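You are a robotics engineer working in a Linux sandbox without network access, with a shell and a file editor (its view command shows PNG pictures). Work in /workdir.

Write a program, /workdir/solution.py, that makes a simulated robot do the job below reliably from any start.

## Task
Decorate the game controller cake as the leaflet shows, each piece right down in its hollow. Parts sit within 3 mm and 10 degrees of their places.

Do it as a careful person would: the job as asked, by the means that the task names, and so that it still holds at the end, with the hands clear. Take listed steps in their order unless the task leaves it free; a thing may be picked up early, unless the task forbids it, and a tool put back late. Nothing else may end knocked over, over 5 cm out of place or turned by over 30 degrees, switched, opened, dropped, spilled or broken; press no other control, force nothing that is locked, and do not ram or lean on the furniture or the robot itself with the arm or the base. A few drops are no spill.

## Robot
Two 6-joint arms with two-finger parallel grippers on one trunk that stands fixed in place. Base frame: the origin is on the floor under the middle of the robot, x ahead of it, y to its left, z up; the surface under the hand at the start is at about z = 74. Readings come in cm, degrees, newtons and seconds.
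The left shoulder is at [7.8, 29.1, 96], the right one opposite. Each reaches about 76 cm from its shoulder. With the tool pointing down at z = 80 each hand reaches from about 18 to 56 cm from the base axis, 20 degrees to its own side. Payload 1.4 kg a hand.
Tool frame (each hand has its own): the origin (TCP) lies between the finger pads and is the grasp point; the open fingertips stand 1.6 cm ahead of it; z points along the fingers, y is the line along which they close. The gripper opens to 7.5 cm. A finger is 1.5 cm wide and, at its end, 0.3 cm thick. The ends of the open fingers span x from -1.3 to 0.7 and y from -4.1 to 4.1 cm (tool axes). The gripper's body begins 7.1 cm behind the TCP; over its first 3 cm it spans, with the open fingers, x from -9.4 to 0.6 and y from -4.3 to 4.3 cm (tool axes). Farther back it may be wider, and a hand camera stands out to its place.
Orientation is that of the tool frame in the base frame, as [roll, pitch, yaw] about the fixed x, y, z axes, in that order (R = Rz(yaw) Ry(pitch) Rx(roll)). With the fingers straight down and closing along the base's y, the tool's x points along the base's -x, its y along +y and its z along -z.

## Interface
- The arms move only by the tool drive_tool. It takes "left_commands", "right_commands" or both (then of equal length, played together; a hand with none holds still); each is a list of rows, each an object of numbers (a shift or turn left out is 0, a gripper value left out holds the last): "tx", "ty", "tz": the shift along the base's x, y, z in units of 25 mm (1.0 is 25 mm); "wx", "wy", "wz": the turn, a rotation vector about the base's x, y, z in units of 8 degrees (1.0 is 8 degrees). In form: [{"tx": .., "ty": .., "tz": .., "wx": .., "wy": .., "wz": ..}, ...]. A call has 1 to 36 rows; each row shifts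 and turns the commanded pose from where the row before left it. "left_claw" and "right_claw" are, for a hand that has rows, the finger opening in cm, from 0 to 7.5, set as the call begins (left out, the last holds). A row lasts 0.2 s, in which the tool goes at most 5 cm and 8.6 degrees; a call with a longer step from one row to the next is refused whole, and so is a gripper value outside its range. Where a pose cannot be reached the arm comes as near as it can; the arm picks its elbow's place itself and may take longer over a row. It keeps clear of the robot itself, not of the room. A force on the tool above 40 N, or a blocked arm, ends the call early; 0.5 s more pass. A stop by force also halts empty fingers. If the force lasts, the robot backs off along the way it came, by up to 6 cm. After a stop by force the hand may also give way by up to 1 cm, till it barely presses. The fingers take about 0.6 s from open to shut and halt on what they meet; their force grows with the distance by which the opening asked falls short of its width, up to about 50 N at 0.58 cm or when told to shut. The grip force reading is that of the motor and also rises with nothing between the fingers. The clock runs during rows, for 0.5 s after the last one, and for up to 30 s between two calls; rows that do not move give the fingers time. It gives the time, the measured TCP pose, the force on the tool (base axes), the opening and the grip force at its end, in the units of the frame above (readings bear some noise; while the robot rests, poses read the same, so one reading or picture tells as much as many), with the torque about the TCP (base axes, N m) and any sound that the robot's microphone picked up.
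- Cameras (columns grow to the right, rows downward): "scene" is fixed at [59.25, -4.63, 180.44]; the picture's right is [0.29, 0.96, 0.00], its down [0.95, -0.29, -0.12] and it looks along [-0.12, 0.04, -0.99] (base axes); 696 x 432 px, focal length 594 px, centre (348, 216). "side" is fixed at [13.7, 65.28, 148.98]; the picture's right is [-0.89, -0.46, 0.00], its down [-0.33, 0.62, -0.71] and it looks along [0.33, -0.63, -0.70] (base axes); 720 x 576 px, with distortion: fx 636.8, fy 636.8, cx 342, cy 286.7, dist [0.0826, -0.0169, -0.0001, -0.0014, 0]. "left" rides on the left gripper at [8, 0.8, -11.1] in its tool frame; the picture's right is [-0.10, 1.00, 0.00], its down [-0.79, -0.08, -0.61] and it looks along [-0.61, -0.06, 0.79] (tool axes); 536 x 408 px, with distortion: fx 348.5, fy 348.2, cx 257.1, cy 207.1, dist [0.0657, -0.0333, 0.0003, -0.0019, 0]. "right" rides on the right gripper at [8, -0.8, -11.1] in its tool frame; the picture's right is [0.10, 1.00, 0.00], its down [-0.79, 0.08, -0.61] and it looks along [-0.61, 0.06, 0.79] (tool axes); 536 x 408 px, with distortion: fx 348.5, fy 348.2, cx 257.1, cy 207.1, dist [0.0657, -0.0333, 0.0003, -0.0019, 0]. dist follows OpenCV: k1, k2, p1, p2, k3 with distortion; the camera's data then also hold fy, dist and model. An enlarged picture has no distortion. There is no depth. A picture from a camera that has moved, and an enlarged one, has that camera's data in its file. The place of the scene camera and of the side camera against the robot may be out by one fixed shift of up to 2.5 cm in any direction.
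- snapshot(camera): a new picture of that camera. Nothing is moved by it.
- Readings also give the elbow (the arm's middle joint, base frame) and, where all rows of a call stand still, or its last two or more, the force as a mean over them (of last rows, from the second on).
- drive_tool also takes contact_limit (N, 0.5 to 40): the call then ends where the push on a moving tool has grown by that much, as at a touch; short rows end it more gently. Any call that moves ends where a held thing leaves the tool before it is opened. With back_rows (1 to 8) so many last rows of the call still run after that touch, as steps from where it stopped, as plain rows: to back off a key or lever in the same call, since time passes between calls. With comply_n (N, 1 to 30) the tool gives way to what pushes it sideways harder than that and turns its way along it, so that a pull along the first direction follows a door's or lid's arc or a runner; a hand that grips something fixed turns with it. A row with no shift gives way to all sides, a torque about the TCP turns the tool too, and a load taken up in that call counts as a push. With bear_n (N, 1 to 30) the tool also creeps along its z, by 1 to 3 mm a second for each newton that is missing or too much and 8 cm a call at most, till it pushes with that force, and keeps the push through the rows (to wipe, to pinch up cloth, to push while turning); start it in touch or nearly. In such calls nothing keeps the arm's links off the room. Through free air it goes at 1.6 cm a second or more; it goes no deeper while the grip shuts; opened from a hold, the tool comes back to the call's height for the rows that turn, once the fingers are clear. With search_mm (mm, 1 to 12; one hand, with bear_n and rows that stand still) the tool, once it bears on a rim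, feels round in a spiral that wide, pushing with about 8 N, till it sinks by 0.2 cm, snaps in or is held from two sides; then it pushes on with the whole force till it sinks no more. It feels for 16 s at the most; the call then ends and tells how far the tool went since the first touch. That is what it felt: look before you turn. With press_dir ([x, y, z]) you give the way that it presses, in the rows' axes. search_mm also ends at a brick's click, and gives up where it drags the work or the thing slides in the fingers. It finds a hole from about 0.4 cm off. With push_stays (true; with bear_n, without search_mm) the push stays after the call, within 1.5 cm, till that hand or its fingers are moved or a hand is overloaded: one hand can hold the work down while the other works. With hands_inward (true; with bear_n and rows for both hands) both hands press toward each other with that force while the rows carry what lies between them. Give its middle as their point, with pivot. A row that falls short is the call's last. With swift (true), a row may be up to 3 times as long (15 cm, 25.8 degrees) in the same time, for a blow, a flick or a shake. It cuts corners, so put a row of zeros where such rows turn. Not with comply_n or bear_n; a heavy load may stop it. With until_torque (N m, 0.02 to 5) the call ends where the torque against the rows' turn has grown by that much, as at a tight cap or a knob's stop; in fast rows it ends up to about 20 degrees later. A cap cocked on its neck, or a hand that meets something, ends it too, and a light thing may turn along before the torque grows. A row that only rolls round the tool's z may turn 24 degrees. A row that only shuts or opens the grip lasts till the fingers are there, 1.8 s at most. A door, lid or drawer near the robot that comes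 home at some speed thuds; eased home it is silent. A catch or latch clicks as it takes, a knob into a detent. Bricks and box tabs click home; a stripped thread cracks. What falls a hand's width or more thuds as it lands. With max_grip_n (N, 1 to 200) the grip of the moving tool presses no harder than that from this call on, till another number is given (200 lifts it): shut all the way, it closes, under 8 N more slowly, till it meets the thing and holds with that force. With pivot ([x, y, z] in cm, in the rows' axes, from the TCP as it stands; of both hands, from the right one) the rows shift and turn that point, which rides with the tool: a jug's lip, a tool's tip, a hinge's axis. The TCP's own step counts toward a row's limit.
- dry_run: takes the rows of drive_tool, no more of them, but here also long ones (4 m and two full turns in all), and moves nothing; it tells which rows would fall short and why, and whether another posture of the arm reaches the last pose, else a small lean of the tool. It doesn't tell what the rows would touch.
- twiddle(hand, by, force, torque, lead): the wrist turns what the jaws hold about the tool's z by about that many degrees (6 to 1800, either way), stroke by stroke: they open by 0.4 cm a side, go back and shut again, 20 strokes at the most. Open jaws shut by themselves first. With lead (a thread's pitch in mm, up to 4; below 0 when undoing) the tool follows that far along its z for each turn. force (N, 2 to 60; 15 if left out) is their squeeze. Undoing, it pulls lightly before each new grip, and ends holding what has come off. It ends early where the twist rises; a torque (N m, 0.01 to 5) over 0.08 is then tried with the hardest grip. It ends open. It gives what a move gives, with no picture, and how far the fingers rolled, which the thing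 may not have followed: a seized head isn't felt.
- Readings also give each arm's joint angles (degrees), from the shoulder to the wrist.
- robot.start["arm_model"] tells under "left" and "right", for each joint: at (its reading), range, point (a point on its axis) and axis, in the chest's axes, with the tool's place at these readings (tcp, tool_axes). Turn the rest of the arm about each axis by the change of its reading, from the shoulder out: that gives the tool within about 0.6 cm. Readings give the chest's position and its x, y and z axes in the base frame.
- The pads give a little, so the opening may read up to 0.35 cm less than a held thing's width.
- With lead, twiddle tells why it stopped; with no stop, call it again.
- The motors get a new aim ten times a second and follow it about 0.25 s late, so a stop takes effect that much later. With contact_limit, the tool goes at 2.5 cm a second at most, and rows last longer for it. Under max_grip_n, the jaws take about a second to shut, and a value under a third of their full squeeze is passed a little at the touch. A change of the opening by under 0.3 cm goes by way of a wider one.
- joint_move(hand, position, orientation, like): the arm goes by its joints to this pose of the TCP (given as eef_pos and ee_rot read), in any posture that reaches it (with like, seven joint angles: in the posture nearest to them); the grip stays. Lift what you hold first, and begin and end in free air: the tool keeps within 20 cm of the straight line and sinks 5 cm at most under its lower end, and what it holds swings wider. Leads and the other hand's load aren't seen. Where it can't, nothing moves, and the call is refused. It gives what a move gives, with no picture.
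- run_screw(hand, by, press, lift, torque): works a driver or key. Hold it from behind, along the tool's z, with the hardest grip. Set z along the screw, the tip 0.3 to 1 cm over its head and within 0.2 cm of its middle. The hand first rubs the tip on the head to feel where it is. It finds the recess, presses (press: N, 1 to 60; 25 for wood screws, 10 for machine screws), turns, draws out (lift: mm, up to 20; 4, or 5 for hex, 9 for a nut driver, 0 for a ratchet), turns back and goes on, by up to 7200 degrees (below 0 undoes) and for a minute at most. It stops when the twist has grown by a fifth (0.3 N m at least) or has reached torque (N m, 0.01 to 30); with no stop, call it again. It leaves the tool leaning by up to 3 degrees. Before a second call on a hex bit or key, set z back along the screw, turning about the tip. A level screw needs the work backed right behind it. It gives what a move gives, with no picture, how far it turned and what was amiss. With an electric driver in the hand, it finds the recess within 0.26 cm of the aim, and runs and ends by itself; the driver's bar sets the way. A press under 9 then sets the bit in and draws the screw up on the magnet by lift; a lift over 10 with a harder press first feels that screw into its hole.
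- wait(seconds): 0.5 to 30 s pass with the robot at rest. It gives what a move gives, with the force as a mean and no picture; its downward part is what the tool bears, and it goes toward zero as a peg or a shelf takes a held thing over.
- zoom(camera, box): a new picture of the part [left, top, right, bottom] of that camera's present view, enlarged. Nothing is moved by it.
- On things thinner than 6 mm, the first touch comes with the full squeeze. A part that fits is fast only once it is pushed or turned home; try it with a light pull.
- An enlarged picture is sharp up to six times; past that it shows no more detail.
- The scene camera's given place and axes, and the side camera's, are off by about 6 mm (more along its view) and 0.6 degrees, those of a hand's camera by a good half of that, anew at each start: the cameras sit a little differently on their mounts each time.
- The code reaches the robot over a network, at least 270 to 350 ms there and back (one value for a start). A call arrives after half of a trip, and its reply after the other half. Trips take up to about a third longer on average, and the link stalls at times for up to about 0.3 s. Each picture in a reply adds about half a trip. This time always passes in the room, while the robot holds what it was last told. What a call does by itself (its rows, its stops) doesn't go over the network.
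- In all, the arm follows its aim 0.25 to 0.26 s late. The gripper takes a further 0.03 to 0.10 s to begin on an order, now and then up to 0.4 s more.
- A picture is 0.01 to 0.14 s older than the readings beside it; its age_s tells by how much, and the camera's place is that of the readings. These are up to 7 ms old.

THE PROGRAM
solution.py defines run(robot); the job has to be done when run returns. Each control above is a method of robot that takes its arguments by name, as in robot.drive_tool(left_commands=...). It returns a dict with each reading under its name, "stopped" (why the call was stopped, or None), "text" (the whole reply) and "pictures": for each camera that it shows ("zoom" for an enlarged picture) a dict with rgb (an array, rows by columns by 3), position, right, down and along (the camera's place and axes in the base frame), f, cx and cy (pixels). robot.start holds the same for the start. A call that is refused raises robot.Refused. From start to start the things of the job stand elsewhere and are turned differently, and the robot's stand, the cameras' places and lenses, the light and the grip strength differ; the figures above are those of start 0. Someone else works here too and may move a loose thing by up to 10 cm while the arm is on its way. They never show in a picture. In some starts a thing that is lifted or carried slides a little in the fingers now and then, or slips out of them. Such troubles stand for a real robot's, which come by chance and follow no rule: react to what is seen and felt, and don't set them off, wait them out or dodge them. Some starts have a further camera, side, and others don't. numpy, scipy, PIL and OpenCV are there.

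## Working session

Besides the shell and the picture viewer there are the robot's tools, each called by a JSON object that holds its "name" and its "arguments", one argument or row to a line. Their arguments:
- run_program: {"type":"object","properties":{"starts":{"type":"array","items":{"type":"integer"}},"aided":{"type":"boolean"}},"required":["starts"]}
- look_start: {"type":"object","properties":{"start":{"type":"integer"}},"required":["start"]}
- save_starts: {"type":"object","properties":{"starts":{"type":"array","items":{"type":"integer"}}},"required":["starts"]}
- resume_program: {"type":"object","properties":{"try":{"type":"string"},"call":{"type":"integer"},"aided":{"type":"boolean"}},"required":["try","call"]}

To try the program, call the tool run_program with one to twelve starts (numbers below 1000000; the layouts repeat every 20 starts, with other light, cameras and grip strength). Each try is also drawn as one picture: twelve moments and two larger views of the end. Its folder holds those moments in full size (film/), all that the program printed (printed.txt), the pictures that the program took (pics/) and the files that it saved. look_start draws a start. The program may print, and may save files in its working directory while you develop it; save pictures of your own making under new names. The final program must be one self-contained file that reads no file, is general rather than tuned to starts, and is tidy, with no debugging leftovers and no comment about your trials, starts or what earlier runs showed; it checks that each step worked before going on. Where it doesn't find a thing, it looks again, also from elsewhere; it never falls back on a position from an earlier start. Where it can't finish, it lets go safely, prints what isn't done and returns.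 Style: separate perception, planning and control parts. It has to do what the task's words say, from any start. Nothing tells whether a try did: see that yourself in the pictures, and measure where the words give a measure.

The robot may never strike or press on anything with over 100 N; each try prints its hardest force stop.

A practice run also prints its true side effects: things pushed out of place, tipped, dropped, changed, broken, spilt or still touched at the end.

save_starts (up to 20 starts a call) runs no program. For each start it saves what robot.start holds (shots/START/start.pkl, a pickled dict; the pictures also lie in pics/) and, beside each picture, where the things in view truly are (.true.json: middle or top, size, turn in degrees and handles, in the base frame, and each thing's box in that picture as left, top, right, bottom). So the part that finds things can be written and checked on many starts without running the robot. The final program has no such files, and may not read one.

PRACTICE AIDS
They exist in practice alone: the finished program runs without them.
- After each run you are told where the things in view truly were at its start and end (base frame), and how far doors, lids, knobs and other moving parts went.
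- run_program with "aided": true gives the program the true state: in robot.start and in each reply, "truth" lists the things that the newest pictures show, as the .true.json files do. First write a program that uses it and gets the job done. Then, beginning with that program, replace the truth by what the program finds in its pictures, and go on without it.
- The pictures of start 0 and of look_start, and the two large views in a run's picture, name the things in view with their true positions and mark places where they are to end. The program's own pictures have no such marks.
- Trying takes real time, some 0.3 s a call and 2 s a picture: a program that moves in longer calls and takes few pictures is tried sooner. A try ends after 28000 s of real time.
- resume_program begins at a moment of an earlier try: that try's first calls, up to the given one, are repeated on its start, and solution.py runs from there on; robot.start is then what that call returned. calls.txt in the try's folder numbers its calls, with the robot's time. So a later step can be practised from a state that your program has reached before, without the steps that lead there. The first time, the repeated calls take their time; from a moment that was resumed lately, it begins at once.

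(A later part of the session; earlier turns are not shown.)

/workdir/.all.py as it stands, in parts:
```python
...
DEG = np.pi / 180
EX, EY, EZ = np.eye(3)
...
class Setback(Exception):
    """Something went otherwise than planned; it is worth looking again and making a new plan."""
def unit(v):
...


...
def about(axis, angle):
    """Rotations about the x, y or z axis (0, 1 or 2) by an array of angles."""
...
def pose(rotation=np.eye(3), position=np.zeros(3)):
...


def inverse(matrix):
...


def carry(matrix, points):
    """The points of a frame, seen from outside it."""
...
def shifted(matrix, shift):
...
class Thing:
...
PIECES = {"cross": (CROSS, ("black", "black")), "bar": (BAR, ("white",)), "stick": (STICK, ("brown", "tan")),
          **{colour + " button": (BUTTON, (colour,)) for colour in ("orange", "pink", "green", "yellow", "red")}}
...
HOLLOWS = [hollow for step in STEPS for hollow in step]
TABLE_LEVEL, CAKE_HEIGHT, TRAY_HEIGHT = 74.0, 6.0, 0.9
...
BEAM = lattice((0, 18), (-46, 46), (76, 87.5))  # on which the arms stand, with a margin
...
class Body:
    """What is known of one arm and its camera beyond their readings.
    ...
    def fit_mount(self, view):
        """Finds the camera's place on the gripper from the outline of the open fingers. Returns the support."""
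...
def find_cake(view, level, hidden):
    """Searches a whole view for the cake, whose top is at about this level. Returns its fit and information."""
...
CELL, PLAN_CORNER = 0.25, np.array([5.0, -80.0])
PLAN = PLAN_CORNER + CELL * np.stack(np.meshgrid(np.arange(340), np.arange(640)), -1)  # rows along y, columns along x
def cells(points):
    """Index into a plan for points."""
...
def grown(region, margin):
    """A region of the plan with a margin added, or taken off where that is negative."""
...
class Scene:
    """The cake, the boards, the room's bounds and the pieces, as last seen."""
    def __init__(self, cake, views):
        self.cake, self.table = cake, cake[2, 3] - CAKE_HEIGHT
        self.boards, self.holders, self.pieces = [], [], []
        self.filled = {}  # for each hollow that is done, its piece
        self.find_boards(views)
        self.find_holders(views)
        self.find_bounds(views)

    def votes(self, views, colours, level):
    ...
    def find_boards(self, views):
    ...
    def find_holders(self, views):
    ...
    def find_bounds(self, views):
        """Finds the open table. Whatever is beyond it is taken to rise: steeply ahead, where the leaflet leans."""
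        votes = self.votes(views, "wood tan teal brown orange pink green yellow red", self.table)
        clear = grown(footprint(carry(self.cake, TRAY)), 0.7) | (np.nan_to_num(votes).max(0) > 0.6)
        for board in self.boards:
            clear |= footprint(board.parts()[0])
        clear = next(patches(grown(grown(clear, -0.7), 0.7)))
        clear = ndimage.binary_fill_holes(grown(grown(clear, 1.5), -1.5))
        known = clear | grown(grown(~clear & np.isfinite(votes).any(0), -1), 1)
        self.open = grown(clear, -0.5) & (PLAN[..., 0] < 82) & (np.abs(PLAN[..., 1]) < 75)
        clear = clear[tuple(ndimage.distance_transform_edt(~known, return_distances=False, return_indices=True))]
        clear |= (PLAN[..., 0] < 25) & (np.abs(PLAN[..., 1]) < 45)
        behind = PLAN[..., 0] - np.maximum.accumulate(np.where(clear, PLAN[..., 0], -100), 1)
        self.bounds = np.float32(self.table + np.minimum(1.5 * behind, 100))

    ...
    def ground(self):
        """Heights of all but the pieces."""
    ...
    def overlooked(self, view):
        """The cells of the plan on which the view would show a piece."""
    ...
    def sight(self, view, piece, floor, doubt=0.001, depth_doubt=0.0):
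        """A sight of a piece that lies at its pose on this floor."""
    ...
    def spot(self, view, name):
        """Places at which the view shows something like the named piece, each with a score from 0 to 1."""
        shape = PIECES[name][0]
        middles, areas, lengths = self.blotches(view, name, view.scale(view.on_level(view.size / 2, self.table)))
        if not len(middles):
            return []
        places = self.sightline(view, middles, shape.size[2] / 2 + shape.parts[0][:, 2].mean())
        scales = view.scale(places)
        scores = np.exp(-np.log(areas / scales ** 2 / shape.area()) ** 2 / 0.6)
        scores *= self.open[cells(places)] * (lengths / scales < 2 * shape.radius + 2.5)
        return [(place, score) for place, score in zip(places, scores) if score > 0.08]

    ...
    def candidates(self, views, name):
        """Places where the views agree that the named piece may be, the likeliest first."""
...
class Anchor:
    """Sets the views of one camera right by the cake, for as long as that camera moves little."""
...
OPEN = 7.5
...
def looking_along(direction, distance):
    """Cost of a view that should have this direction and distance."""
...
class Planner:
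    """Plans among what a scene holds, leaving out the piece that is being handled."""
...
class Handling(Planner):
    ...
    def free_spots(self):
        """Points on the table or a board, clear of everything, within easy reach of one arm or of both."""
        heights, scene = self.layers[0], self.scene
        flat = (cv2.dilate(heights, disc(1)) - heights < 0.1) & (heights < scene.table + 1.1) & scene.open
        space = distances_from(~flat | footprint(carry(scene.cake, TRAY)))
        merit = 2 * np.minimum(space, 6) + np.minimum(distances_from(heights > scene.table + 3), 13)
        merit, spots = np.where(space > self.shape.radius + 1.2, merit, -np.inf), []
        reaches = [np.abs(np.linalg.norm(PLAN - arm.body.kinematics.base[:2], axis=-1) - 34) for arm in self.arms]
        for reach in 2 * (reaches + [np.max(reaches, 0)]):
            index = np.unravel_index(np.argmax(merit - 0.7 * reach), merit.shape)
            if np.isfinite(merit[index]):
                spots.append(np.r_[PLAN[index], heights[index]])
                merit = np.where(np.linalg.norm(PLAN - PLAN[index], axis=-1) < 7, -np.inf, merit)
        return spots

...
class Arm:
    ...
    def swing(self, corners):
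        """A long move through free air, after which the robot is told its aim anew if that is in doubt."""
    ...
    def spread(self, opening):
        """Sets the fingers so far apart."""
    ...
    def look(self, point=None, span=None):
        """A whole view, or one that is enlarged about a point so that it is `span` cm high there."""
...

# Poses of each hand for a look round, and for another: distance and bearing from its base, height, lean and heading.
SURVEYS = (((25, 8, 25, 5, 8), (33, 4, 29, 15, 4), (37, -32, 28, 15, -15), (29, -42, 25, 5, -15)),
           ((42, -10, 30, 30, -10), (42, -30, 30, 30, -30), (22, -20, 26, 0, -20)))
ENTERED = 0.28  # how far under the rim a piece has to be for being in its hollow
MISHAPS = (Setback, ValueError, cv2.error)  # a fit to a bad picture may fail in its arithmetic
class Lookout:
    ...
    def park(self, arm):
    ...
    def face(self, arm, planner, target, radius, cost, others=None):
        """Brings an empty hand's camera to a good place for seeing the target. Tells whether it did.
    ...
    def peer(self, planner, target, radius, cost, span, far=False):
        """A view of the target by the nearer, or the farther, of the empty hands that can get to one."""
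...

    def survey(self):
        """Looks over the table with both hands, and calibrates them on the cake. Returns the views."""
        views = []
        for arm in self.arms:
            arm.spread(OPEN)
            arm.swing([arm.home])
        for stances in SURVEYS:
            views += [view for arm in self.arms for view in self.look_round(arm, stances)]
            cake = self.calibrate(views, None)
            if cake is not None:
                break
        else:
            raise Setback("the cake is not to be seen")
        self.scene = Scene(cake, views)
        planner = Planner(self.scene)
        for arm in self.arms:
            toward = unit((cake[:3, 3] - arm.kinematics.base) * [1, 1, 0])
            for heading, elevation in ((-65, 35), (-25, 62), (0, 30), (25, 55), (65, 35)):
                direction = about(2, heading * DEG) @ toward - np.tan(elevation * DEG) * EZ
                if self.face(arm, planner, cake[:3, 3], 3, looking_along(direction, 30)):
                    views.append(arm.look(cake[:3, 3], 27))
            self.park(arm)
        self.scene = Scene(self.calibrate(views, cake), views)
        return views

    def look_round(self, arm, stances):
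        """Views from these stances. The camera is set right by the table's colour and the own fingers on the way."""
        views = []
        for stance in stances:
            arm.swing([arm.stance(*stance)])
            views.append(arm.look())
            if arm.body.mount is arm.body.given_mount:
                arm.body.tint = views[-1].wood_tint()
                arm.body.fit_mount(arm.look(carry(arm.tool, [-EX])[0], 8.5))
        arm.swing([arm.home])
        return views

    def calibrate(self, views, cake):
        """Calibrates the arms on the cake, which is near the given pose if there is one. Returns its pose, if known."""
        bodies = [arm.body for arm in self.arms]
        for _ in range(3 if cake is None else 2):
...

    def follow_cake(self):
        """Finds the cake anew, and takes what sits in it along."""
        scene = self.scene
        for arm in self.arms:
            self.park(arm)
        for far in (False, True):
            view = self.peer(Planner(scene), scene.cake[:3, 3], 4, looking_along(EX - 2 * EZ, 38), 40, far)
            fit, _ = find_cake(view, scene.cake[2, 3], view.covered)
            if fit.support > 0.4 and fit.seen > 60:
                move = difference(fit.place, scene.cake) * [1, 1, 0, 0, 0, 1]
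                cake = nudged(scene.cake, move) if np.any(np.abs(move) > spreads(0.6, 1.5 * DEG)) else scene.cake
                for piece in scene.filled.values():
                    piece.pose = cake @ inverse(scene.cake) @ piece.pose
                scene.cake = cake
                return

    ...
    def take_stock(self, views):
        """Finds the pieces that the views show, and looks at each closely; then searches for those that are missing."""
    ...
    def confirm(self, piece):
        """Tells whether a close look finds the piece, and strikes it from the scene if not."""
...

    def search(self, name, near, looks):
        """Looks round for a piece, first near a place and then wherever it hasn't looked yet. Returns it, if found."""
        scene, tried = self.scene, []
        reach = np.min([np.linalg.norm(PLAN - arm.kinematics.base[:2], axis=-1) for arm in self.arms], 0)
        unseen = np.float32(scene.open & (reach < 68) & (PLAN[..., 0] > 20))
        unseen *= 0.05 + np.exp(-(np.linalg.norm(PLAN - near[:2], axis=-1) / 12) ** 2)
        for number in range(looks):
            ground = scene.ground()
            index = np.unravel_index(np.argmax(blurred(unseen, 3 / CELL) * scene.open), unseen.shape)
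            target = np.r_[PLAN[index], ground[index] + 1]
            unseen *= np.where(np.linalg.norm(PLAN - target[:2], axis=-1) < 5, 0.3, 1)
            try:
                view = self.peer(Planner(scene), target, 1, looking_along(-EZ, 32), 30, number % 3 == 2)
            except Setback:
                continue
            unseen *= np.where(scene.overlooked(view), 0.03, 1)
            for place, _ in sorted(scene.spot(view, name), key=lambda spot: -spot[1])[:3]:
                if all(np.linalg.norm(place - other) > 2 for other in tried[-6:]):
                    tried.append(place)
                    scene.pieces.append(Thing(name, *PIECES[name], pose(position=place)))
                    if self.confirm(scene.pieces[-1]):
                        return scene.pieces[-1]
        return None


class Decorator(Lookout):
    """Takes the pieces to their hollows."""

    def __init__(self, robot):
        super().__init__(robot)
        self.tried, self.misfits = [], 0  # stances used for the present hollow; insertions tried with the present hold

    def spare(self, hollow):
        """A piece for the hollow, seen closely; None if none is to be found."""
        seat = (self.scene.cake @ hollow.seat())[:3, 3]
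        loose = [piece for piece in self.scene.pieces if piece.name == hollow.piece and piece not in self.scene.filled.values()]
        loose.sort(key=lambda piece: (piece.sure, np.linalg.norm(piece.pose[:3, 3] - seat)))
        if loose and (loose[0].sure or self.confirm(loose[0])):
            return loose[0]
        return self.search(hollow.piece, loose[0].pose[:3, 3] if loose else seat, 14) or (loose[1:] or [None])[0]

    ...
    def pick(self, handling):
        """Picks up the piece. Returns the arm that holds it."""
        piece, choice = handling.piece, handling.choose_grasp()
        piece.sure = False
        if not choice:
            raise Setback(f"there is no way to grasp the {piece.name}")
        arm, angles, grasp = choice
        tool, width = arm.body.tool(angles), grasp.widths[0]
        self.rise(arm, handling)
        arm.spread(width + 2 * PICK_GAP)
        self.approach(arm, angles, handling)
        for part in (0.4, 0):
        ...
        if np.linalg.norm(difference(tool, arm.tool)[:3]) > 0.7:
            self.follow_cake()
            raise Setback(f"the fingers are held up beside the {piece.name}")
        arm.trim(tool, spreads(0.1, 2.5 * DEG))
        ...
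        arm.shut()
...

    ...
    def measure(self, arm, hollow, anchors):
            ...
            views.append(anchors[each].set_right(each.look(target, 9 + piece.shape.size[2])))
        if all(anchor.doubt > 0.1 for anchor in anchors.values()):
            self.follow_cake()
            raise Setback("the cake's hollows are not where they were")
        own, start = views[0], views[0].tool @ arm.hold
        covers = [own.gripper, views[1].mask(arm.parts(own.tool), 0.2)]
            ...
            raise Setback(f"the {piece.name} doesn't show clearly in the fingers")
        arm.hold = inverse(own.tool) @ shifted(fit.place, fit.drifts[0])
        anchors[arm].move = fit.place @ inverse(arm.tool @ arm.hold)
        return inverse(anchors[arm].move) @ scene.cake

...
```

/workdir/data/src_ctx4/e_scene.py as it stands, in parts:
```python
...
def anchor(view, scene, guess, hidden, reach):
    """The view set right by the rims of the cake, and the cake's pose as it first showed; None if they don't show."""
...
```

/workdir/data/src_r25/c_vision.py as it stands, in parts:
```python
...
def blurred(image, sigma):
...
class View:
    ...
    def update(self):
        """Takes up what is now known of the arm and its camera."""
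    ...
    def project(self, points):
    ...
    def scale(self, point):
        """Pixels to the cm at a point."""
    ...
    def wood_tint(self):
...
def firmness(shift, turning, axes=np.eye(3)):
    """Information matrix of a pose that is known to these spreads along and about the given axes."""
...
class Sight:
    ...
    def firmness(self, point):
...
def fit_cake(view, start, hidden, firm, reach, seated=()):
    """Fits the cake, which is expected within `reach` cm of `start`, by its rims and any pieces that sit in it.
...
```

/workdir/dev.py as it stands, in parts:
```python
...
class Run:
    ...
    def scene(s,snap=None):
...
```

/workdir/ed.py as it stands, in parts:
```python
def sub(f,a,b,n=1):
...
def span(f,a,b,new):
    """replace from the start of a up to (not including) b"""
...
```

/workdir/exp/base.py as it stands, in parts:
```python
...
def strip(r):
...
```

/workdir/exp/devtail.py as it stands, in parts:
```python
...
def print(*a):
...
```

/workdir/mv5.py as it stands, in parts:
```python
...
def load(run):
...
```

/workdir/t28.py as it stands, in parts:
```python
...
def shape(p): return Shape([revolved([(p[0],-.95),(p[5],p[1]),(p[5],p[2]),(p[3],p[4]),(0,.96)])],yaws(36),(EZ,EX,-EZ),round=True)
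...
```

```bash
cd /workdir; cat src/d_calibration.py; sed -n 160,185p src/i_job.py
```

```text
# =====================================================================================================================
# Perception, second part: where the cake is, and where the hands and their cameras truly are.
# =====================================================================================================================


def camera_pose(picture):
    left, _, right = np.linalg.svd(np.c_[picture["right"], picture["down"], picture["along"]])
    return pose(left @ right, picture["position"])


def read_pose(readings, side):
    rotation = Rotation.from_euler("xyz", readings[side + "_ee_rot"], degrees=True)
    return pose(rotation.as_matrix(), readings[side + "_eef_pos"])


class Body:
    """What is known of one arm and its camera beyond their readings.

    A posture is the six angles as read, followed by the side (-1 to 1) to which each joint's slack is taken up.
    The errors are six joint offsets, the slack of swing and roll, the sag of the three pitch joints, a shift of the
    arm's base, and a shift and turn of the tool.
    """

    SPREAD = np.r_[[2.5 * DEG] * 6, [0.1 * DEG] * 2, [0.4 * DEG] * 3, [0.3] * 3, [0.1] * 3, [0.3 * DEG] * 3]
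    USUAL = np.r_[[0] * 6, 0.17 * DEG, 0.13 * DEG, [0] * 12]

    def __init__(self, side, start):
        self.kinematics = Kinematics(start["arm_model"][side], np.array(start["chest position"]))
        self.given_mount = inverse(read_pose(start, side)) @ camera_pose(start["pictures"][side])
        self.mount, self.tint, self.errors = self.given_mount, WOOD_TINT, self.USUAL

    @staticmethod
    def offsets(angles, errors):
        levers = np.sin(np.cumsum(angles[..., 1:4], -1))
        sag = errors[8:11] * (np.cumsum(levers[..., ::-1], -1)[..., ::-1] - [1.8, 1.4, 0.5])
        return errors[:6] + np.concatenate([0 * sag[..., :1], sag, 0 * sag[..., :2]], -1)

    def slack(self, errors=None):
        errors = self.errors if errors is None else errors
        return np.r_[errors[6], 0, 0, 0, 0, errors[7]]

    def tool(self, posture, errors=None):
        """The tool's true pose at a posture, or at bare angles."""
        errors = self.errors if errors is None else errors
        angles = posture[..., :6] + self.offsets(posture[..., :6], errors)
        if posture.shape[-1] > 6:
            angles = angles - posture[..., 6:] * self.slack(errors)
        return shifted(self.kinematics.forward(angles), errors[11:14]) @ pose(turn(errors[17:]), errors[14:17])

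    def angles(self, tool):
        """The angles at which the tool truly has this pose."""
        errors = self.errors
        angles = self.kinematics.solve(shifted(tool @ inverse(pose(turn(errors[17:]), errors[14:17])), -errors[11:14]))
        return angles - self.offsets(angles - self.offsets(angles - errors[:6], errors), errors)

    def fit_mount(self, view):
        """Finds the camera's place on the gripper from the outline of the open fingers. Returns the support."""
        fingers = Thing("fingers", Shape(finger_parts(view.opening)[:4]), ("black brown white",) * 4)
        hidden = view.mask([carry(view.tool, part) for part in gripper_parts(view.opening)[4:-1]], 0.6)
        firm = firmness(0.5, 0.3 * DEG)
        starts = [shifted(view.tool, view.pose[:3, 1:3] @ way) for way in itertools.product((-0.5, 0, 0.5), repeat=2)]
        fit = max((fit_thing(fingers, start, [Sight(view, hidden)], firm, 0.4, view.tool) for start in starts),
                  key=lambda fit: fit.support)
        if fit.support > 0.5:
            self.mount = inverse(fit.place) @ view.pose
        return fit.support


def find_cake(view, level, hidden):
    """Searches a whole view for the cake, whose top is at about this level. Returns its fit and information."""
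    cell, corner = 0.4, np.array([10, -70])
    plan = corner + cell * np.stack(np.meshgrid(np.arange(200), np.arange(350)), -1)
    pixels = view.project(np.dstack([plan, np.full(plan.shape[:2], level)]))
    icing = np.float32((sampled(icing_share(view), pixels) - 0.4) * view.shows(pixels, hidden))
    matches = []
    for rotation in yaws(60):
        top = np.zeros((101, 101), np.uint8)
        fill(top, (CAKE_TOP @ rotation.T)[:, :2] / cell + 50)
        pattern = np.float32(1.5 * top - 0.5 * cv2.dilate(top, disc(4)))
        for hollow in HOLLOWS:
            fill(pattern, (hollow.rim_points() @ rotation.T)[:, :2] / cell + 50, -4)
        scores = cv2.filter2D(icing, -1, pattern, borderType=cv2.BORDER_CONSTANT)
        matches.append((scores.max(), pose(rotation, np.r_[plan.reshape(-1, 2)[scores.argmax()], level])))
    matches.sort(key=lambda match: -match[0])
    starts = [shifted(place, way * (place[:3, 3] - view.pose[:3, 3])) for _, place in matches[:4] for way in (-0.06, 0, 0.06)]
    return max((fit_cake(view, start, hidden, firmness(3, 4 * DEG), 2) for start in starts),
               key=lambda found: found[0].support ** 2 * found[0].seen)


def calibrate(bodies, sightings, cake):
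    """Adjusts the errors of the arms, and the cake's level pose, to all sightings of the cake. Returns that pose.

    A sighting is a view, the cake's pose in its camera's frame, and the information matrix of that in outer axes.
    """
    floor = np.linalg.inv(firmness(0.07, 0.12 * DEG))
    groups = []
    for body in bodies:
        own = [sighting for sighting in sightings if sighting[0].body is body]
        spreads = [np.linalg.inv(information + firmness(5, 10 * DEG)) + floor for _, _, information in own]
        groups.append((np.array([view.posture for view, _, _ in own]), np.array([seen for _, seen, _ in own]),
                       np.array([np.linalg.inv(np.linalg.cholesky(spread)) for spread in spreads])))

    def unpack(values):
        errors = Body.USUAL + values[4:].reshape(len(bodies), -1) * Body.SPREAD
        return pose(about(2, np.arctan2(cake[1, 0], cake[0, 0]) + values[3] * DEG), cake[:3, 3] + values[:3]), errors

    def residuals(values):
        place, errors = unpack(values)
        rows = [values[4:], values[:4] / 50]
        for body, own_errors, (postures, seen, whitening) in zip(bodies, errors, groups):
            if len(postures):
                places = body.tool(postures, own_errors) @ body.mount @ seen
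                misses = np.c_[places[:, :3, 3] - place[:3, 3], turn_vector(places[:, :3, :3] @ place[:3, :3].T)]
                rows.append((whitening @ misses[..., None]).ravel())
        return np.concatenate(rows)

    values = least_squares(residuals, np.zeros(4 + len(bodies) * len(Body.SPREAD)), loss="soft_l1", f_scale=2).x
    place, errors = unpack(values)
    for body, own_errors in zip(bodies, errors):
        body.errors = own_errors
    return place
                break
            if len(views) > 1:
                fit, clear = locate(scene, piece, views, near, 1 + offset)
                support = sorted(fit.supports)[-2]
                piece.pose, piece.sure, axis = fit.place, support > 0.45, fit.place[:3, 2] if shape is BUTTON else EZ
                if clear and support > 0.62:
                    break
        return piece.sure

    def take_stock(self, views):
        """Finds the pieces that the views show, and looks at each closely; then searches for those that are missing."""
        scene, wanted = self.scene, [hollow.piece for hollow in HOLLOWS]
        likely = {name: [place for place, _ in scene.candidates(views, name)] for name in PIECES}
        for name, places in likely.items():
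            scene.pieces += [Thing(name, *PIECES[name], pose(position=place)) for place in places[:max(1, wanted.count(name))]]
        missing = []
        for piece in sorted(scene.pieces, key=lambda piece: -piece.pose[1, 3]):
            if not self.confirm(piece):
                missing.append(piece)
        for piece in missing:
            self.search(piece.name, piece.pose[:3, 3], 12 if piece.name in wanted else 2)

    def confirm(self, piece):
        """Tells whether a close look finds the piece, and strikes it from the scene if not."""
        try:
            self.examine(piece)
```

```bash
cd /workdir; cat > t48.py <<'E'
from dev import *
import re
ims=[]
for run in ['runs/026_start60','runs/025_start69','runs/025_start73','runs/025_start75','runs/025_start77']:
    R=Run(run); sc=R.scene(); im=np.zeros(PLAN.shape[:2]+(3,),np.uint8); im[sc.bounds<sc.table+.1]=(90,90,90); im[sc.open]=(90,140,180); im[sc.ground()>sc.table+.1]//=2
    i,j=cells(np.array([28.1,38.])); cv2.circle(im,(int(j),int(i)),4,(0,0,255),-1)
    for x in range(10,90,10): im[:,cells(np.array([x,0.]))[1]]=60
    ims.append(im[:,:300])
cv2.imwrite('view/a.png',np.hstack(ims))
from collections import Counter
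C=Counter()
for run in sorted(glob.glob('runs/02[2-6]_start*')):
    if run.endswith('68'): continue
    d=pickle.load(open(run+'/ev.pkl','rb')); E=[e for k,e in d['events'] if k=='refit' and e['by']=='measure']
    L=[l for l in open(run+'/log.txt') if ' measure ' in l]
    for e,l in zip(E,L):
        s=[float(x) for x in re.search(r's \[(.*?)\]',l).group(1).split()]; a=[x['doubt']<.1 for x in e['sights']]
        key=tuple((ai,si>.5) for ai,si in zip(a,s)); C[key]+=1
        if not any(k[0] and k[1] for k in key): print(run,l.strip(),[x['doubt'] for x in e['sights']])
print(C)
E
python t48.py; grep -v "^[0-9]" /tmp/chain2.txt; tail -1 /tmp/chain2.txt
```

```text
Counter({((True, True), (True, True)): 642, ((True, True), (True, False)): 7, ((False, True), (True, True)): 1, ((True, False), (True, True)): 1})
   45 1 bar [61.82 17.48  1.53] tilt 44 NO GRASP []
   65 2 bar [46.27 18.65  1.3 ] tilt 90 NO GRASP []
   95 2 bar [63.89 21.59  1.14] tilt 101 NO GRASP []
   189 1 bar [36.75 19.06  1.3 ] tilt 90 NO WAY TO PICK []
199 023_start42 [1, 1, 1, 2, 1, 1, 1, 1, 1]
```

View /workdir/view/a.png

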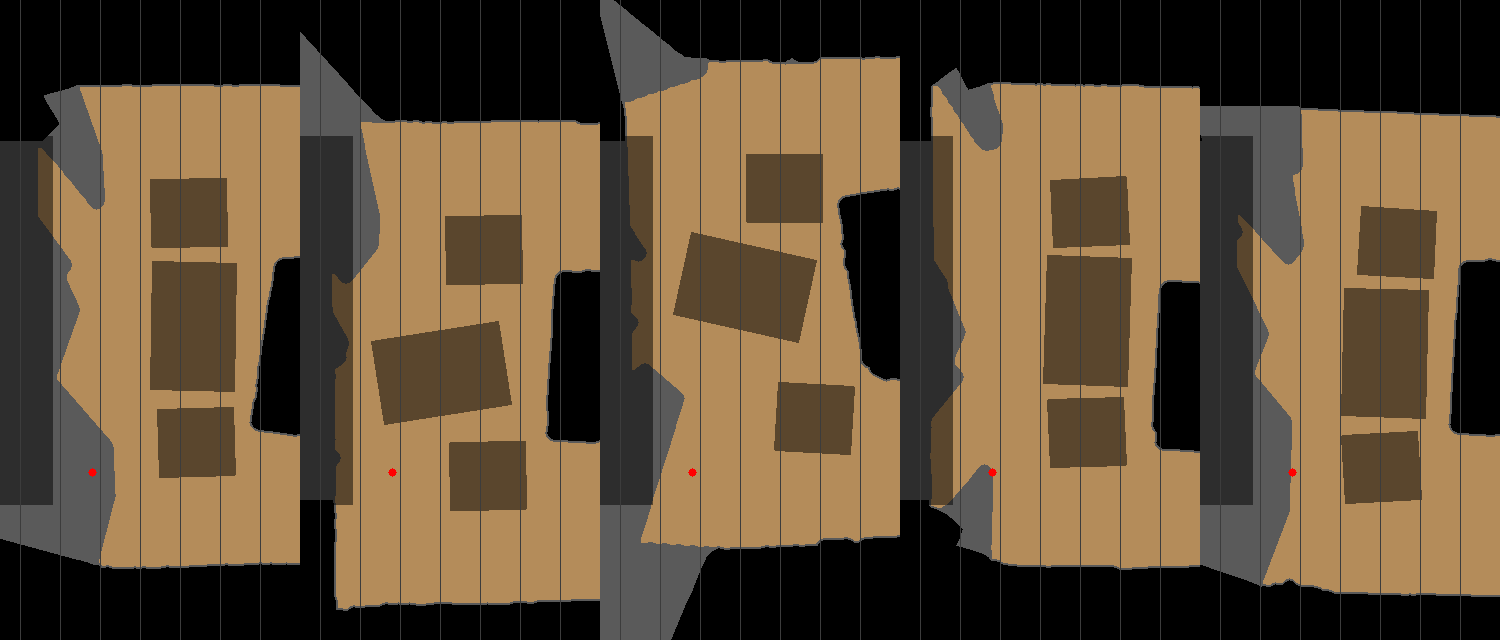

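```bash
cd /workdir; sed -n 36,100p runs/026_start67/log.txt | cut -c1-140; echo; sed -n 64,88p runs/026_start70/log.txt | cut -c1-140
```

```text
[51|122]   aim_at [0.04 0.07 0.01] [-0.4  0.3  0. ] s [0.94] 160 
[51|125]     trim [-0.2  -0.02 -0.22] -> [-0.08  0.07 -0.25]
[51|126]   shut left 2.5 lean 32 tips 1.34
[52|128]   check_hold [-0.01  0.11  0.07] [ 0.1 -0.3 -0. ] s [0.95] 126 
[52|128] dest [55.5   1.86 80.3 ] tilt 0 IN bend 42 lean 31
[52|129] INJECT SLIDE bar [-0.3   0.    0.21] -3.9189668833654867
[54|133]   measure [-0.42  0.03 -0.05] [-1.7  1.3  0.2] s [0.6  0.77] 148 
[54|133]     over seat [-0.19  0.09  2.71] tilt 3.1 yaw 0.6
[54|134]     line_up [ 0.41 -0.49  0.12] -> [-0.   -0.01  0.  ] 1
[56|136]   measure [ 0.08 -0.01  0.06] [ 1.4 -0.3 -0.6] s [0.93 0.82] 139 
[56|136]     over seat [0.06 0.09 1.2 ] tilt 2.0 yaw -1.6
[56|140]     line_up [ 0.04 -0.03  0.02] -> [ 0.03 -0.01 -0.04] 4
[58|142]   measure [-0.01 -0.    0.01] [-0.   1.2  0.2] s [0.94 0.79] 142 
[58|142]     over seat [0.09 0.06 1.09] tilt 1.6 yaw 1.5
[58|149]     line_up [ 0.05  0.04 -0.02] -> [-0.03 -0.11 -0.04] 6
[60|151]   measure [ 0.03  0.   -0.02] [ 0.2 -0.2  0.1] s [0.94 0.78] 139 
[60|151]     over seat [-0.16  0.17  1.03] tilt 1.4 yaw 1.3
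[60|153]     line_up [-0.09 -0.21 -0.04] -> [ 0.   -0.03 -0.02] 2
[60|154]   dip 1.14 sunk [ 0.08 -0.09  0.1 ] F [-0.1, -0.5, 0.3]
[60|156]   dip -0.86 sunk [-0.19  0.01 -0.9 ] F [4.8, -2.9, -0.3]
[60|156]   MISSED [-0.19  0.01 -0.9 ]
[62|158]   measure [ 0.   -0.01  0.  ] [ 0.5  1.3 -0.2] s [0.91 0.89] 142 
[62|158]     over seat [0.08 0.1  1.5 ] tilt 0.8 yaw 0.2
[62|160]     line_up [ 0.08 -0.02 -0.01] -> [ 0.03 -0.01 -0.03] 2
[64|162]   measure [-0.01  0.    0.  ] [ 0.1  0.3 -0. ] s [0.9  0.86] 142 
[64|162]     over seat [0.07 0.14 1.5 ] tilt 1.1 yaw 1.2
[64|162]     line_up [ 0.04 -0.02 -0.04] -> [ 0.04 -0.02 -0.04] 0
[64|163]   dip 1.60 sunk [ 0.15 -0.13  0.04] F [-10.7, 6.8, -0.2]
[64|165]   dip -0.68 sunk [ 0.03 -0.05 -0.72] F [8.8, -4.9, 1.3]
[64|165]   MISSED [ 0.03 -0.05 -0.72]
[66|167]   measure [ 0.06  0.01 -0.04] [-0.3 -1.2  0.2] s [0.94 0.81] 142 
[66|167]     over seat [-0.18 -0.16  1.09] tilt 1.0 yaw 1.7
[66|173]     line_up [ 0.35 -0.36  0.13] -> [ 0.01 -0.03 -0.02] 6
[68|175]   measure [-0.03 -0.    0.02] [-0.1 -0.1 -0. ] s [0.91 0.81] 141 
[68|175]     over seat [0.22 0.19 1.28] tilt 2.6 yaw 0.9
[68|176]     line_up [ 0.01  0.07 -0.01] -> [-0.    0.    0.01] 1
[68|177]   dip 1.41 sunk [0.   0.04 0.06] F [-10.9, 6.9, -1.2]
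[68|179]   dip -0.63 sunk [-0.31  0.2  -0.81] F [-2.5, 2.5, -2.0]
[68|179]   MISSED [-0.31  0.2  -0.81]
[68|179] !!! bar: the bar won't go into its hollow
[68|180] dest [55.5   1.86 80.3 ] tilt 0 IN bend 38 lean 29
[70|184]     rims right [0.23 0.15 0.45] 0.27/254 0.82/303 doubt 0.01
[70|184]   measure [ 0.04 -0.   -0.3 ] [-1.3  0.1  0.8] s [0.57 0.55] 159 
[70|184]     over seat [-0.23  0.32  2.98] tilt 1.5 yaw 0.8
[70|187]     line_up [ 0.26 -0.56  0.07] -> [ 0.   -0.03 -0.02] 3
[72|189]   measure [ 0.03 -0.01  0.27] [ 1.   0.4 -0.8] s [0.91 0.78] 140 
[72|189]     over seat [-0.03  0.27  1.82] tilt 0.4 yaw 0.5
[72|194]     line_up [ 0.03 -0.21 -0.04] -> [-0.03 -0.02  0.02] 5
[73|195]     rims left [-0.21 -0.35  0.  ] 0.59/176 0.95/180 doubt 0.01
[74|196]   measure [-0.01 -0.    0.  ] [ 0.1  0.1 -0.4] s [0.86 0.87] 140 
[74|196]     over seat [0.52 0.14 1.69] tilt 1.2 yaw -2.6
[74|199]     line_up [0.19 0.35 0.06] -> [-0.04 -0.02  0.02] 3
[76|201]   measure [-0.01 -0.   -0.  ] [-0.  -0.4  0.3] s [0.92 0.82] 139 
[76|201]     over seat [0.05 0.26 1.32] tilt 0.6 yaw -0.8
[76|205]     line_up [-0.07 -0.07  0.01] -> [ 0.02 -0.   -0.02] 4
[76|206]   dip 1.37 sunk [ 0.04 -0.02  0.29] F [1.9, -2.4, 1.0]
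[76|208]   ENTERED [-0.02  0.01  0.56]
[78|212] seated? bar [ 0.04 -0.05  0.02] [-0.3 -0.2  1.4] [0.92 0.76] 121 
[78|212] ===== bar t 800 cpu 104 sim 538
[79|216]   aim_at [ 0.16 -0.06 -0.08] [-0.2  0.2  0.4] s [0.9] 125 
[80|218]   aim_at [-0.03 -0.03 -0.02] [ 0.   0.  -0.5] s [0.9] 104 
[80|221]     trim [-0.19 -0.15 -0.15] -> [-0.02  0.   -0.11]
[80|222]   shut left 2.52 lean 36 tips 0.93
[81|224]   check_hold [ 0.01 -0.05 -0.01] [-1.7 -0.3  0.2] s [0.77] 122 
[81|224] dest [55.34 -2.14 80.3 ] tilt 0 IN bend 38 lean 34

[67|173]   aim_at [-0.03  0.07 -0.05] [ 0.1 -0.5 -0. ] s [0.92] 160 
[67|174]     trim [-0.01 -0.05 -0.12] -> [-0.01 -0.05 -0.12]
[67|175]   shut left 2.5 lean 31 tips 1.02
[68|177]   check_hold [-0.1  -0.01  0.03] [ 0.   0.8 -0.1] s [0.92] 116 
[68|177] dest [53.62  6.46 80.31] tilt 0 IN bend 61 lean 31
[68|177] INJECT SLIDE bar [ 0.2   0.   -0.33] -7.868238448442449
[70|181]   measure [ 0.29  0.04 -0.35] [ 0.1 -3.4  0. ] s [0.53 0.53] 140 
[71|182]   check_hold [-0.61 -0.13  0.24] [ 1.2  1.6 -1.2] s [0.59] 119 
[71|182] !!! bar: the bar doesn't show clearly in the fingers
[71|183] dest [53.62  6.46 80.31] tilt 0 IN bend 47 lean 25
[73|186]   measure [ 0.91  0.16 -0.53] [-1.3  4.9  1.2] s [0.87 0.87] 140 
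[73|186]     over seat [-0.26  0.93  3.54] tilt 4.9 yaw 1.3
[73|191]     line_up [-1.65  0.09 -7.33] -> [-0.01 -0.01  0.01] 5
[75|193]   measure [ 0.    0.02 -0.01] [-0.4 -0.1 -0.1] s [0.91 0.78] 126 
[75|193]     over seat [0.26 0.28 1.31] tilt 1.7 yaw -2.2
[75|196]     line_up [-0.14  0.14 -0.05] -> [ 0.02 -0.01 -0.02] 3
[77|198]   measure [-0.02 -0.01  0.01] [-0.1  1.9  0.4] s [0.94 0.86] 128 
[77|198]     over seat [0.1  0.17 1.22] tilt 2.2 yaw -1.0
[77|198]     line_up [ 0.02  0.01 -0.01] -> [ 0.02  0.01 -0.01] 0
[77|199]   dip 1.32 sunk [ 0.1  -0.01  0.36] F [-1.3, 0.2, 0.1]
[77|201]   ENTERED [-0.01  0.03  0.55]
[78|204]     rims left [0. 0. 0.] 0.76/16 doubt 0.06
[79|205] seated? bar [ 0.03 -0.    0.02] [ 0.2 -0.5 -0.8] [0.93 0.9 ] 113 
[79|205] ===== pink button t 784 cpu 106 sim 523
[80|208]   aim_at [-0.06 -0.2   0.2 ] [ 0.1 -0.  -0.2] s [0.89] 160 [1.]
```

```bash
cd /workdir; cat ed.py; cat > e_tmp.py <<'E'
from ed import *
span('i','# Poses of each hand for a look round','ENTERED =','''# Poses of each hand for a look round, and for a wider one: distance and bearing from its base, height, lean and heading.
ROUND = ((25, 8, 25, 5, 8), (33, 4, 29, 15, 4), (37, -32, 28, 15, -15), (29, -42, 25, 5, -15), (19, 5, 24, -6, 5))
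WIDER_ROUND = ROUND + ((42, -10, 30, 30, -10), (42, -30, 30, 30, -30), (22, -20, 26, 0, -20))
''')
span('i','    def survey(self):','    def follow_cake(self):','''    def survey(self):
        """Looks over the table and calibrates the hands on the cake, anew if that is moved meanwhile. Returns the views."""
        for arm in self.arms:
            arm.spread(OPEN)
            arm.swing([arm.home])
        for stances in 2 * [ROUND] + 2 * [WIDER_ROUND]:
            views = self.look_round(stances)
            cake = self.calibrate(views, None)
            if cake is not None and self.cake_stayed(views):
                self.scene = Scene(cake, views)
                views += self.circle_cake()
                if self.cake_stayed(views):
                    self.scene = Scene(self.calibrate(views, cake), views)
                    return views
        raise Setback("the cake is not to be seen, or doesn't stay where it is")

    def look_round(self, stances):
        """Both hands' views from these stances. At first, each camera is set right by the table's colour and its fingers."""
        views = []
        for arm in self.arms:
            for stance in stances:
                arm.swing([arm.stance(*stance)])
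                views.append(arm.look())
                if self.scene is None and arm.body.mount is arm.body.given_mount:
                    arm.body.tint = views[-1].wood_tint()
                    arm.body.fit_mount(arm.look(carry(arm.tool, [-EX])[0], 8.5))
            arm.swing([arm.home])
        return views

    def circle_cake(self):
        """Both hands' views of the cake, from close by and from several sides."""
        planner, middle, views = Planner(self.scene), self.scene.cake[:3, 3], []
        for arm in self.arms:
            toward = unit((middle - arm.kinematics.base) * [1, 1, 0])
            for heading, elevation in ((-65, 35), (-25, 62), (0, 30), (25, 55), (65, 35)):
                direction = about(2, heading * DEG) @ toward - np.tan(elevation * DEG) * EZ
                if self.face(arm, planner, middle, 3, looking_along(direction, 30)):
                    views.append(arm.look(middle, 27))
            self.park(arm)
        return views

    def cake_stayed(self, views):
        """Tells whether a new view from the same place bears out the first of the views that shows the cake."""
        for view, before, _ in sightings(views, None):
            arm = next(arm for arm in self.arms if arm.body is view.body)
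            arm.swing([view.posture[:6]])
            again = arm.look()
            arm.swing([arm.home])
            return shows_cake_again(again, before)
        return False

    def calibrate(self, views, cake):
        """Calibrates the arms on the cake, which is near the given pose if there is one. Returns its pose, if known."""
        bodies = [arm.body for arm in self.arms]
        for body in bodies:
            body.errors = Body.USUAL if cake is None else body.errors
        for _ in range(3 if cake is None else 2):
            found = list(sightings(views, cake))
            if not found:
                break
            best = max((fit for _, fit, _ in found), key=lambda fit: fit.support ** 2 * fit.seen)
            cake = calibrate(bodies, [(view, inverse(view.pose) @ fit.place, information) for view, fit, information in found],
                             best.place if cake is None else cake)
        for view in views:
            view.update()
        return cake

    def look_again(self):
        """Finds the cake and the boards anew, as they may have been moved. Returns the views of the table."""
        self.follow_cake()
        for arm in self.arms:
            self.park(arm)
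            arm.spread(OPEN)
        views = self.look_round(ROUND)
        self.scene.furnish(views)
        return views

''')
sub('d','''def calibrate(bodies, sightings, cake):''','''def sightings(views, cake):
    """The views that show the cake well, each with its fit and the information of that. Its rough pose may be given."""
    for view in views:
        view.update()
        fit, information = (find_cake(view, TABLE_LEVEL + CAKE_HEIGHT, view.covered) if cake is None else
                            fit_cake(view, cake, view.covered, firmness(1, 1.5 * DEG), 2))
        if fit.support > 0.55 and fit.seen > 60:
            yield view, fit, information


def shows_cake_again(view, before):
    """Whether a view shows the cake where an earlier fit from the same place had it."""
    after, _ = fit_cake(view, before.place, view.covered, firmness(0.5, 1 * DEG), 1.2)
    old, new = (view.project(carry(fit.place, [(*hollow.place, 0) for hollow in HOLLOWS])) for fit in (before, after))
    return after.support > 0.6 * before.support and np.linalg.norm(new - old, axis=1).max() < 0.6 * view.scale(before.place[:3, 3])


def calibrate(bodies, seen_cakes, cake):''')
sub('d','''    A sighting is a view, the cake's pose in its camera's frame, and the information matrix of that in outer axes.''','''    Each is given as a view, the cake's pose in its camera's frame, and the information matrix of that in outer axes.''')
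sub('d','[sighting for sighting in sightings if','[sighting for sighting in seen_cakes if')
sub('e','''        self.boards, self.holders, self.pieces = [], [], []
        self.filled = {}  # for each hollow that is done, its piece
        self.find_boards(views)
        self.find_holders(views)
        self.find_bounds(views)
''','''        self.pieces, self.filled = [], {}  # the latter has, for each hollow that is done, its piece
        self.furnish(views)
        self.find_bounds(views)

    def furnish(self, views):
        self.boards, self.holders = [], []
        self.find_boards(views)
        self.find_holders(views)
''')
sub('e','''        """Finds the open table. Whatever is beyond it is taken to rise: steeply ahead, where the leaflet leans."""''','''        """Finds the table that is seen to be open, and that which may be.

        Whatever is beyond it is taken to rise: steeply ahead, where the leaflet leans.
        """''')
sub('e','''        self.open = grown(clear, -0.5) & (PLAN[..., 0] < 82) & (np.abs(PLAN[..., 1]) < 75)
        clear = clear[tuple(ndimage.distance_transform_edt(~known, return_distances=False, return_indices=True))]
        clear |= (PLAN[..., 0] < 25) & (np.abs(PLAN[..., 1]) < 45)
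''','''        self.open = grown(clear, -0.5)
        clear = clear[tuple(ndimage.distance_transform_edt(~known, return_distances=False, return_indices=True))]
        clear |= (PLAN[..., 0] < 25) & (np.abs(PLAN[..., 1]) < 45)
        self.field = grown(clear, -0.5) & (PLAN[..., 0] > BEAM[:, 0].max() + 1) & (PLAN[..., 0] < 82) & (np.abs(PLAN[..., 1]) < 75)
''')
sub('e','scores *= self.open[cells(places)]','scores *= self.field[cells(places)]')
sub('g','(heights < scene.table + 1.1) & scene.open','(heights < scene.table + 1.1) & scene.open & scene.field')
span('i','    def take_stock(self, views):','    def confirm(self, piece):','''    def take_stock(self, views):
        """Finds the pieces that the views show, and looks at each closely; then searches for those that are missing."""
        scene, wanted = self.scene, [hollow.piece for hollow in HOLLOWS]
        likely = {name: [place for place, _ in scene.candidates(views, name)] for name in PIECES}
        for name, places in likely.items():
            scene.pieces += [Thing(name, *PIECES[name], pose(position=place)) for place in places[:max(1, wanted.count(name))]]
        missing = [piece for piece in sorted(scene.pieces, key=lambda piece: -piece.pose[1, 3]) if not self.confirm(piece)]
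        views = self.look_again()
        for piece in missing:
            self.search(piece.name, piece.pose[:3, 3], views, 12 if piece.name in wanted else 1)

''')
span('i','    def search(self, name, near, looks):','class Decorator','''    def search(self, name, near, views, looks):
        """Seeks a piece in the views, then with further looks: near a place, and wherever none has shown. Returns it, if found."""
        scene, tried = self.scene, []
        reach = np.min([np.linalg.norm(PLAN - arm.kinematics.base[:2], axis=-1) for arm in self.arms], 0)
        unseen = (scene.field & (reach < 68)) * (0.05 + np.exp(-(np.linalg.norm(PLAN - near[:2], axis=-1) / 12) ** 2))
        for number in range(looks + 1):
            if number:
                index = np.unravel_index(np.argmax(blurred(np.float32(unseen), 3 / CELL) * scene.field), unseen.shape)
                target, views = np.r_[PLAN[index], scene.ground()[index] + 1], []
                unseen *= np.where(np.linalg.norm(PLAN - target[:2], axis=-1) < 5, 0.3, 1)
                with suppress(Setback):
                    views = [self.peer(Planner(scene), target, 1, looking_along(-EZ, 32), 30, number % 3 == 0)]
            for view in views:
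                unseen *= np.where(scene.overlooked(view), 0.03 if number else 0.6, 1)
            for place, _ in scene.candidates(views, name)[:3]:
                if all(np.linalg.norm(place - other) > 2 for other in tried[-6:]):
                    tried.append(place)
                    scene.pieces.append(Thing(name, *PIECES[name], pose(position=place)))
                    if self.confirm(scene.pieces[-1]):
                        return scene.pieces[-1]
        return None


''')
sub('i','''        return self.search(hollow.piece, loose[0].pose[:3, 3] if loose else seat, 14) or''','''        return self.search(hollow.piece, loose[0].pose[:3, 3] if loose else seat, self.look_again(), 14) or''')
sub('i','''            self.follow_cake()
            raise Setback(f"the fingers are held up''','''            self.look_again()
            raise Setback(f"the fingers are held up''')
sub('i','''        if all(anchor.doubt > 0.1 for anchor in anchors.values()):
            self.follow_cake()
            raise Setback("the cake's hollows are not where they were")
''','')
sub('i','''        arm.hold = inverse(own.tool) @ shifted(fit.place, fit.drifts[0])
''','''        linked = any(sight.doubt < 0.1 and support > 0.5 for sight, support in zip(sights, fit.supports))
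        if not linked or self.misfits == 1 and any(sight.doubt == Anchor.UNKNOWN for sight in sights):
            self.follow_cake()
            raise Setback("the cake's hollows don't show where they were")
        arm.hold = inverse(own.tool) @ shifted(fit.place, fit.drifts[0])
''')
E
python e_tmp.py; rm e_tmp.py; grep -n "BEAM" src/*.py; grep -n "class Sight" -A12 src/c_vision.py; grep -n "def update" -A14 src/c_vision.py; grep -n "def fit_cake" -A32 src/*.py | cut -d- -f3- | cut -c1-150
```

```text
def sub(f,a,b,n=1):
    f='/workdir/src/'+[x for x in __import__('os').listdir('/workdir/src') if x.startswith(f+'_')][0]
    s=open(f).read(); assert s.count(a)==n,(f,a,s.count(a)); open(f,'w').write(s.replace(a,b))
def span(f,a,b,new):
    """replace from the start of a up to (not including) b"""
    f='/workdir/src/'+[x for x in __import__('os').listdir('/workdir/src') if x.startswith(f+'_')][0]
    s=open(f).read(); assert s.count(a)==1,(f,a,s.count(a)); i=s.index(a); j=s.index(b,i+1) if b else len(s); open(f,'w').write(s[:i]+new+s[j:])
src/b_models.py:181:BEAM = lattice((0, 18), (-46, 46), (76, 87.5))  # on which the arms stand, with a margin
src/e_scene.py:113:        self.field = grown(clear, -0.5) & (PLAN[..., 0] > BEAM[:, 0].max() + 1) & (PLAN[..., 0] < 82) & (np.abs(PLAN[..., 1]) < 75)
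src/e_scene.py:124:        layers = [(footprint(part), part[:, 2].max()) for part in self.fixtures()[1:] + [BEAM]]
245:class Sight:
246-    """A view of a thing: what is hidden in it, how far its camera may be off, and the level that it is sunk to."""
247-
248-    view: View
249-    hidden: np.ndarray
250-    doubt: float = 0.001
251-    depth_doubt: float = 0.0
252-    floor: float = -np.inf
253-
254-    def firmness(self, point):
255-        along = self.depth_doubt * unit(point - self.view.pose[:3, 3])
256-        return np.linalg.inv(self.doubt ** 2 * np.eye(3) + np.outer(along, along))
257-
59:    def update(self):
60-        """Takes up what is now known of the arm and its camera."""
61-        self.tool = self.body.tool(self.posture)
62-        self.pose = self.tool @ self.body.mount
63-        self.gripper = self.mask([carry(self.tool, part) for part in gripper_parts(self.opening)[:-1]], 0.06)
64-        self.covered = self.gripper | self.mask(self.other_arm, 0.15)
65-        self.tint = self.body.tint
66-        self.__dict__.pop("shares", None)
67-
68-    def move(self, matrix):
69-        """Corrects the place of the camera, and of the tool that it rides on."""
70-        self.pose, self.tool = matrix @ self.pose, matrix @ self.tool
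71-
72-    def project(self, points):
73-        inner = (points - self.pose[:3, 3]) @ self.pose[:3, :3]
src/c_vision.py:346:def fit_cake(view, start, hidden, firm, reach, seated=()):
    """Fits the cake, which is expected within `reach` cm of `start`, by its rims and any pieces that sit in it.

    Returns the fit and the information matrix that the edges give it.
    """
    edges = cake_edges(view, start, hidden, seated, 2.5)
    if len(edges.points) < 12:
        return Fit(start, 0.0, 0), np.zeros((6, 6))
    points = carry(start, edges.points)
    scale = view.scale(points.mean(0))
    cake = slid(view, start, best_shift(-icing_share(view), view.project(points), edges.normals, reach * scale))
    for part in (1, 1, 0.6, 0.35, 0.2, 0):
        pixels = max(2.5, part * min(reach / 2, 0.8) * scale)
        edges = cake_edges(view, cake, hidden, seated, pixels)
        cake, _ = settle(cake, [edges], pixels / 2.5, start, firm, np.zeros((1, 3)), [1e6 * np.eye(3)])
    support, slopes = edges.support(cake, 1.2), edges.slopes(cake)
    return Fit(cake, support.sum() / (len(support) + 5), len(support)), slopes.T @ (slopes * support[:, None]) / 3
```

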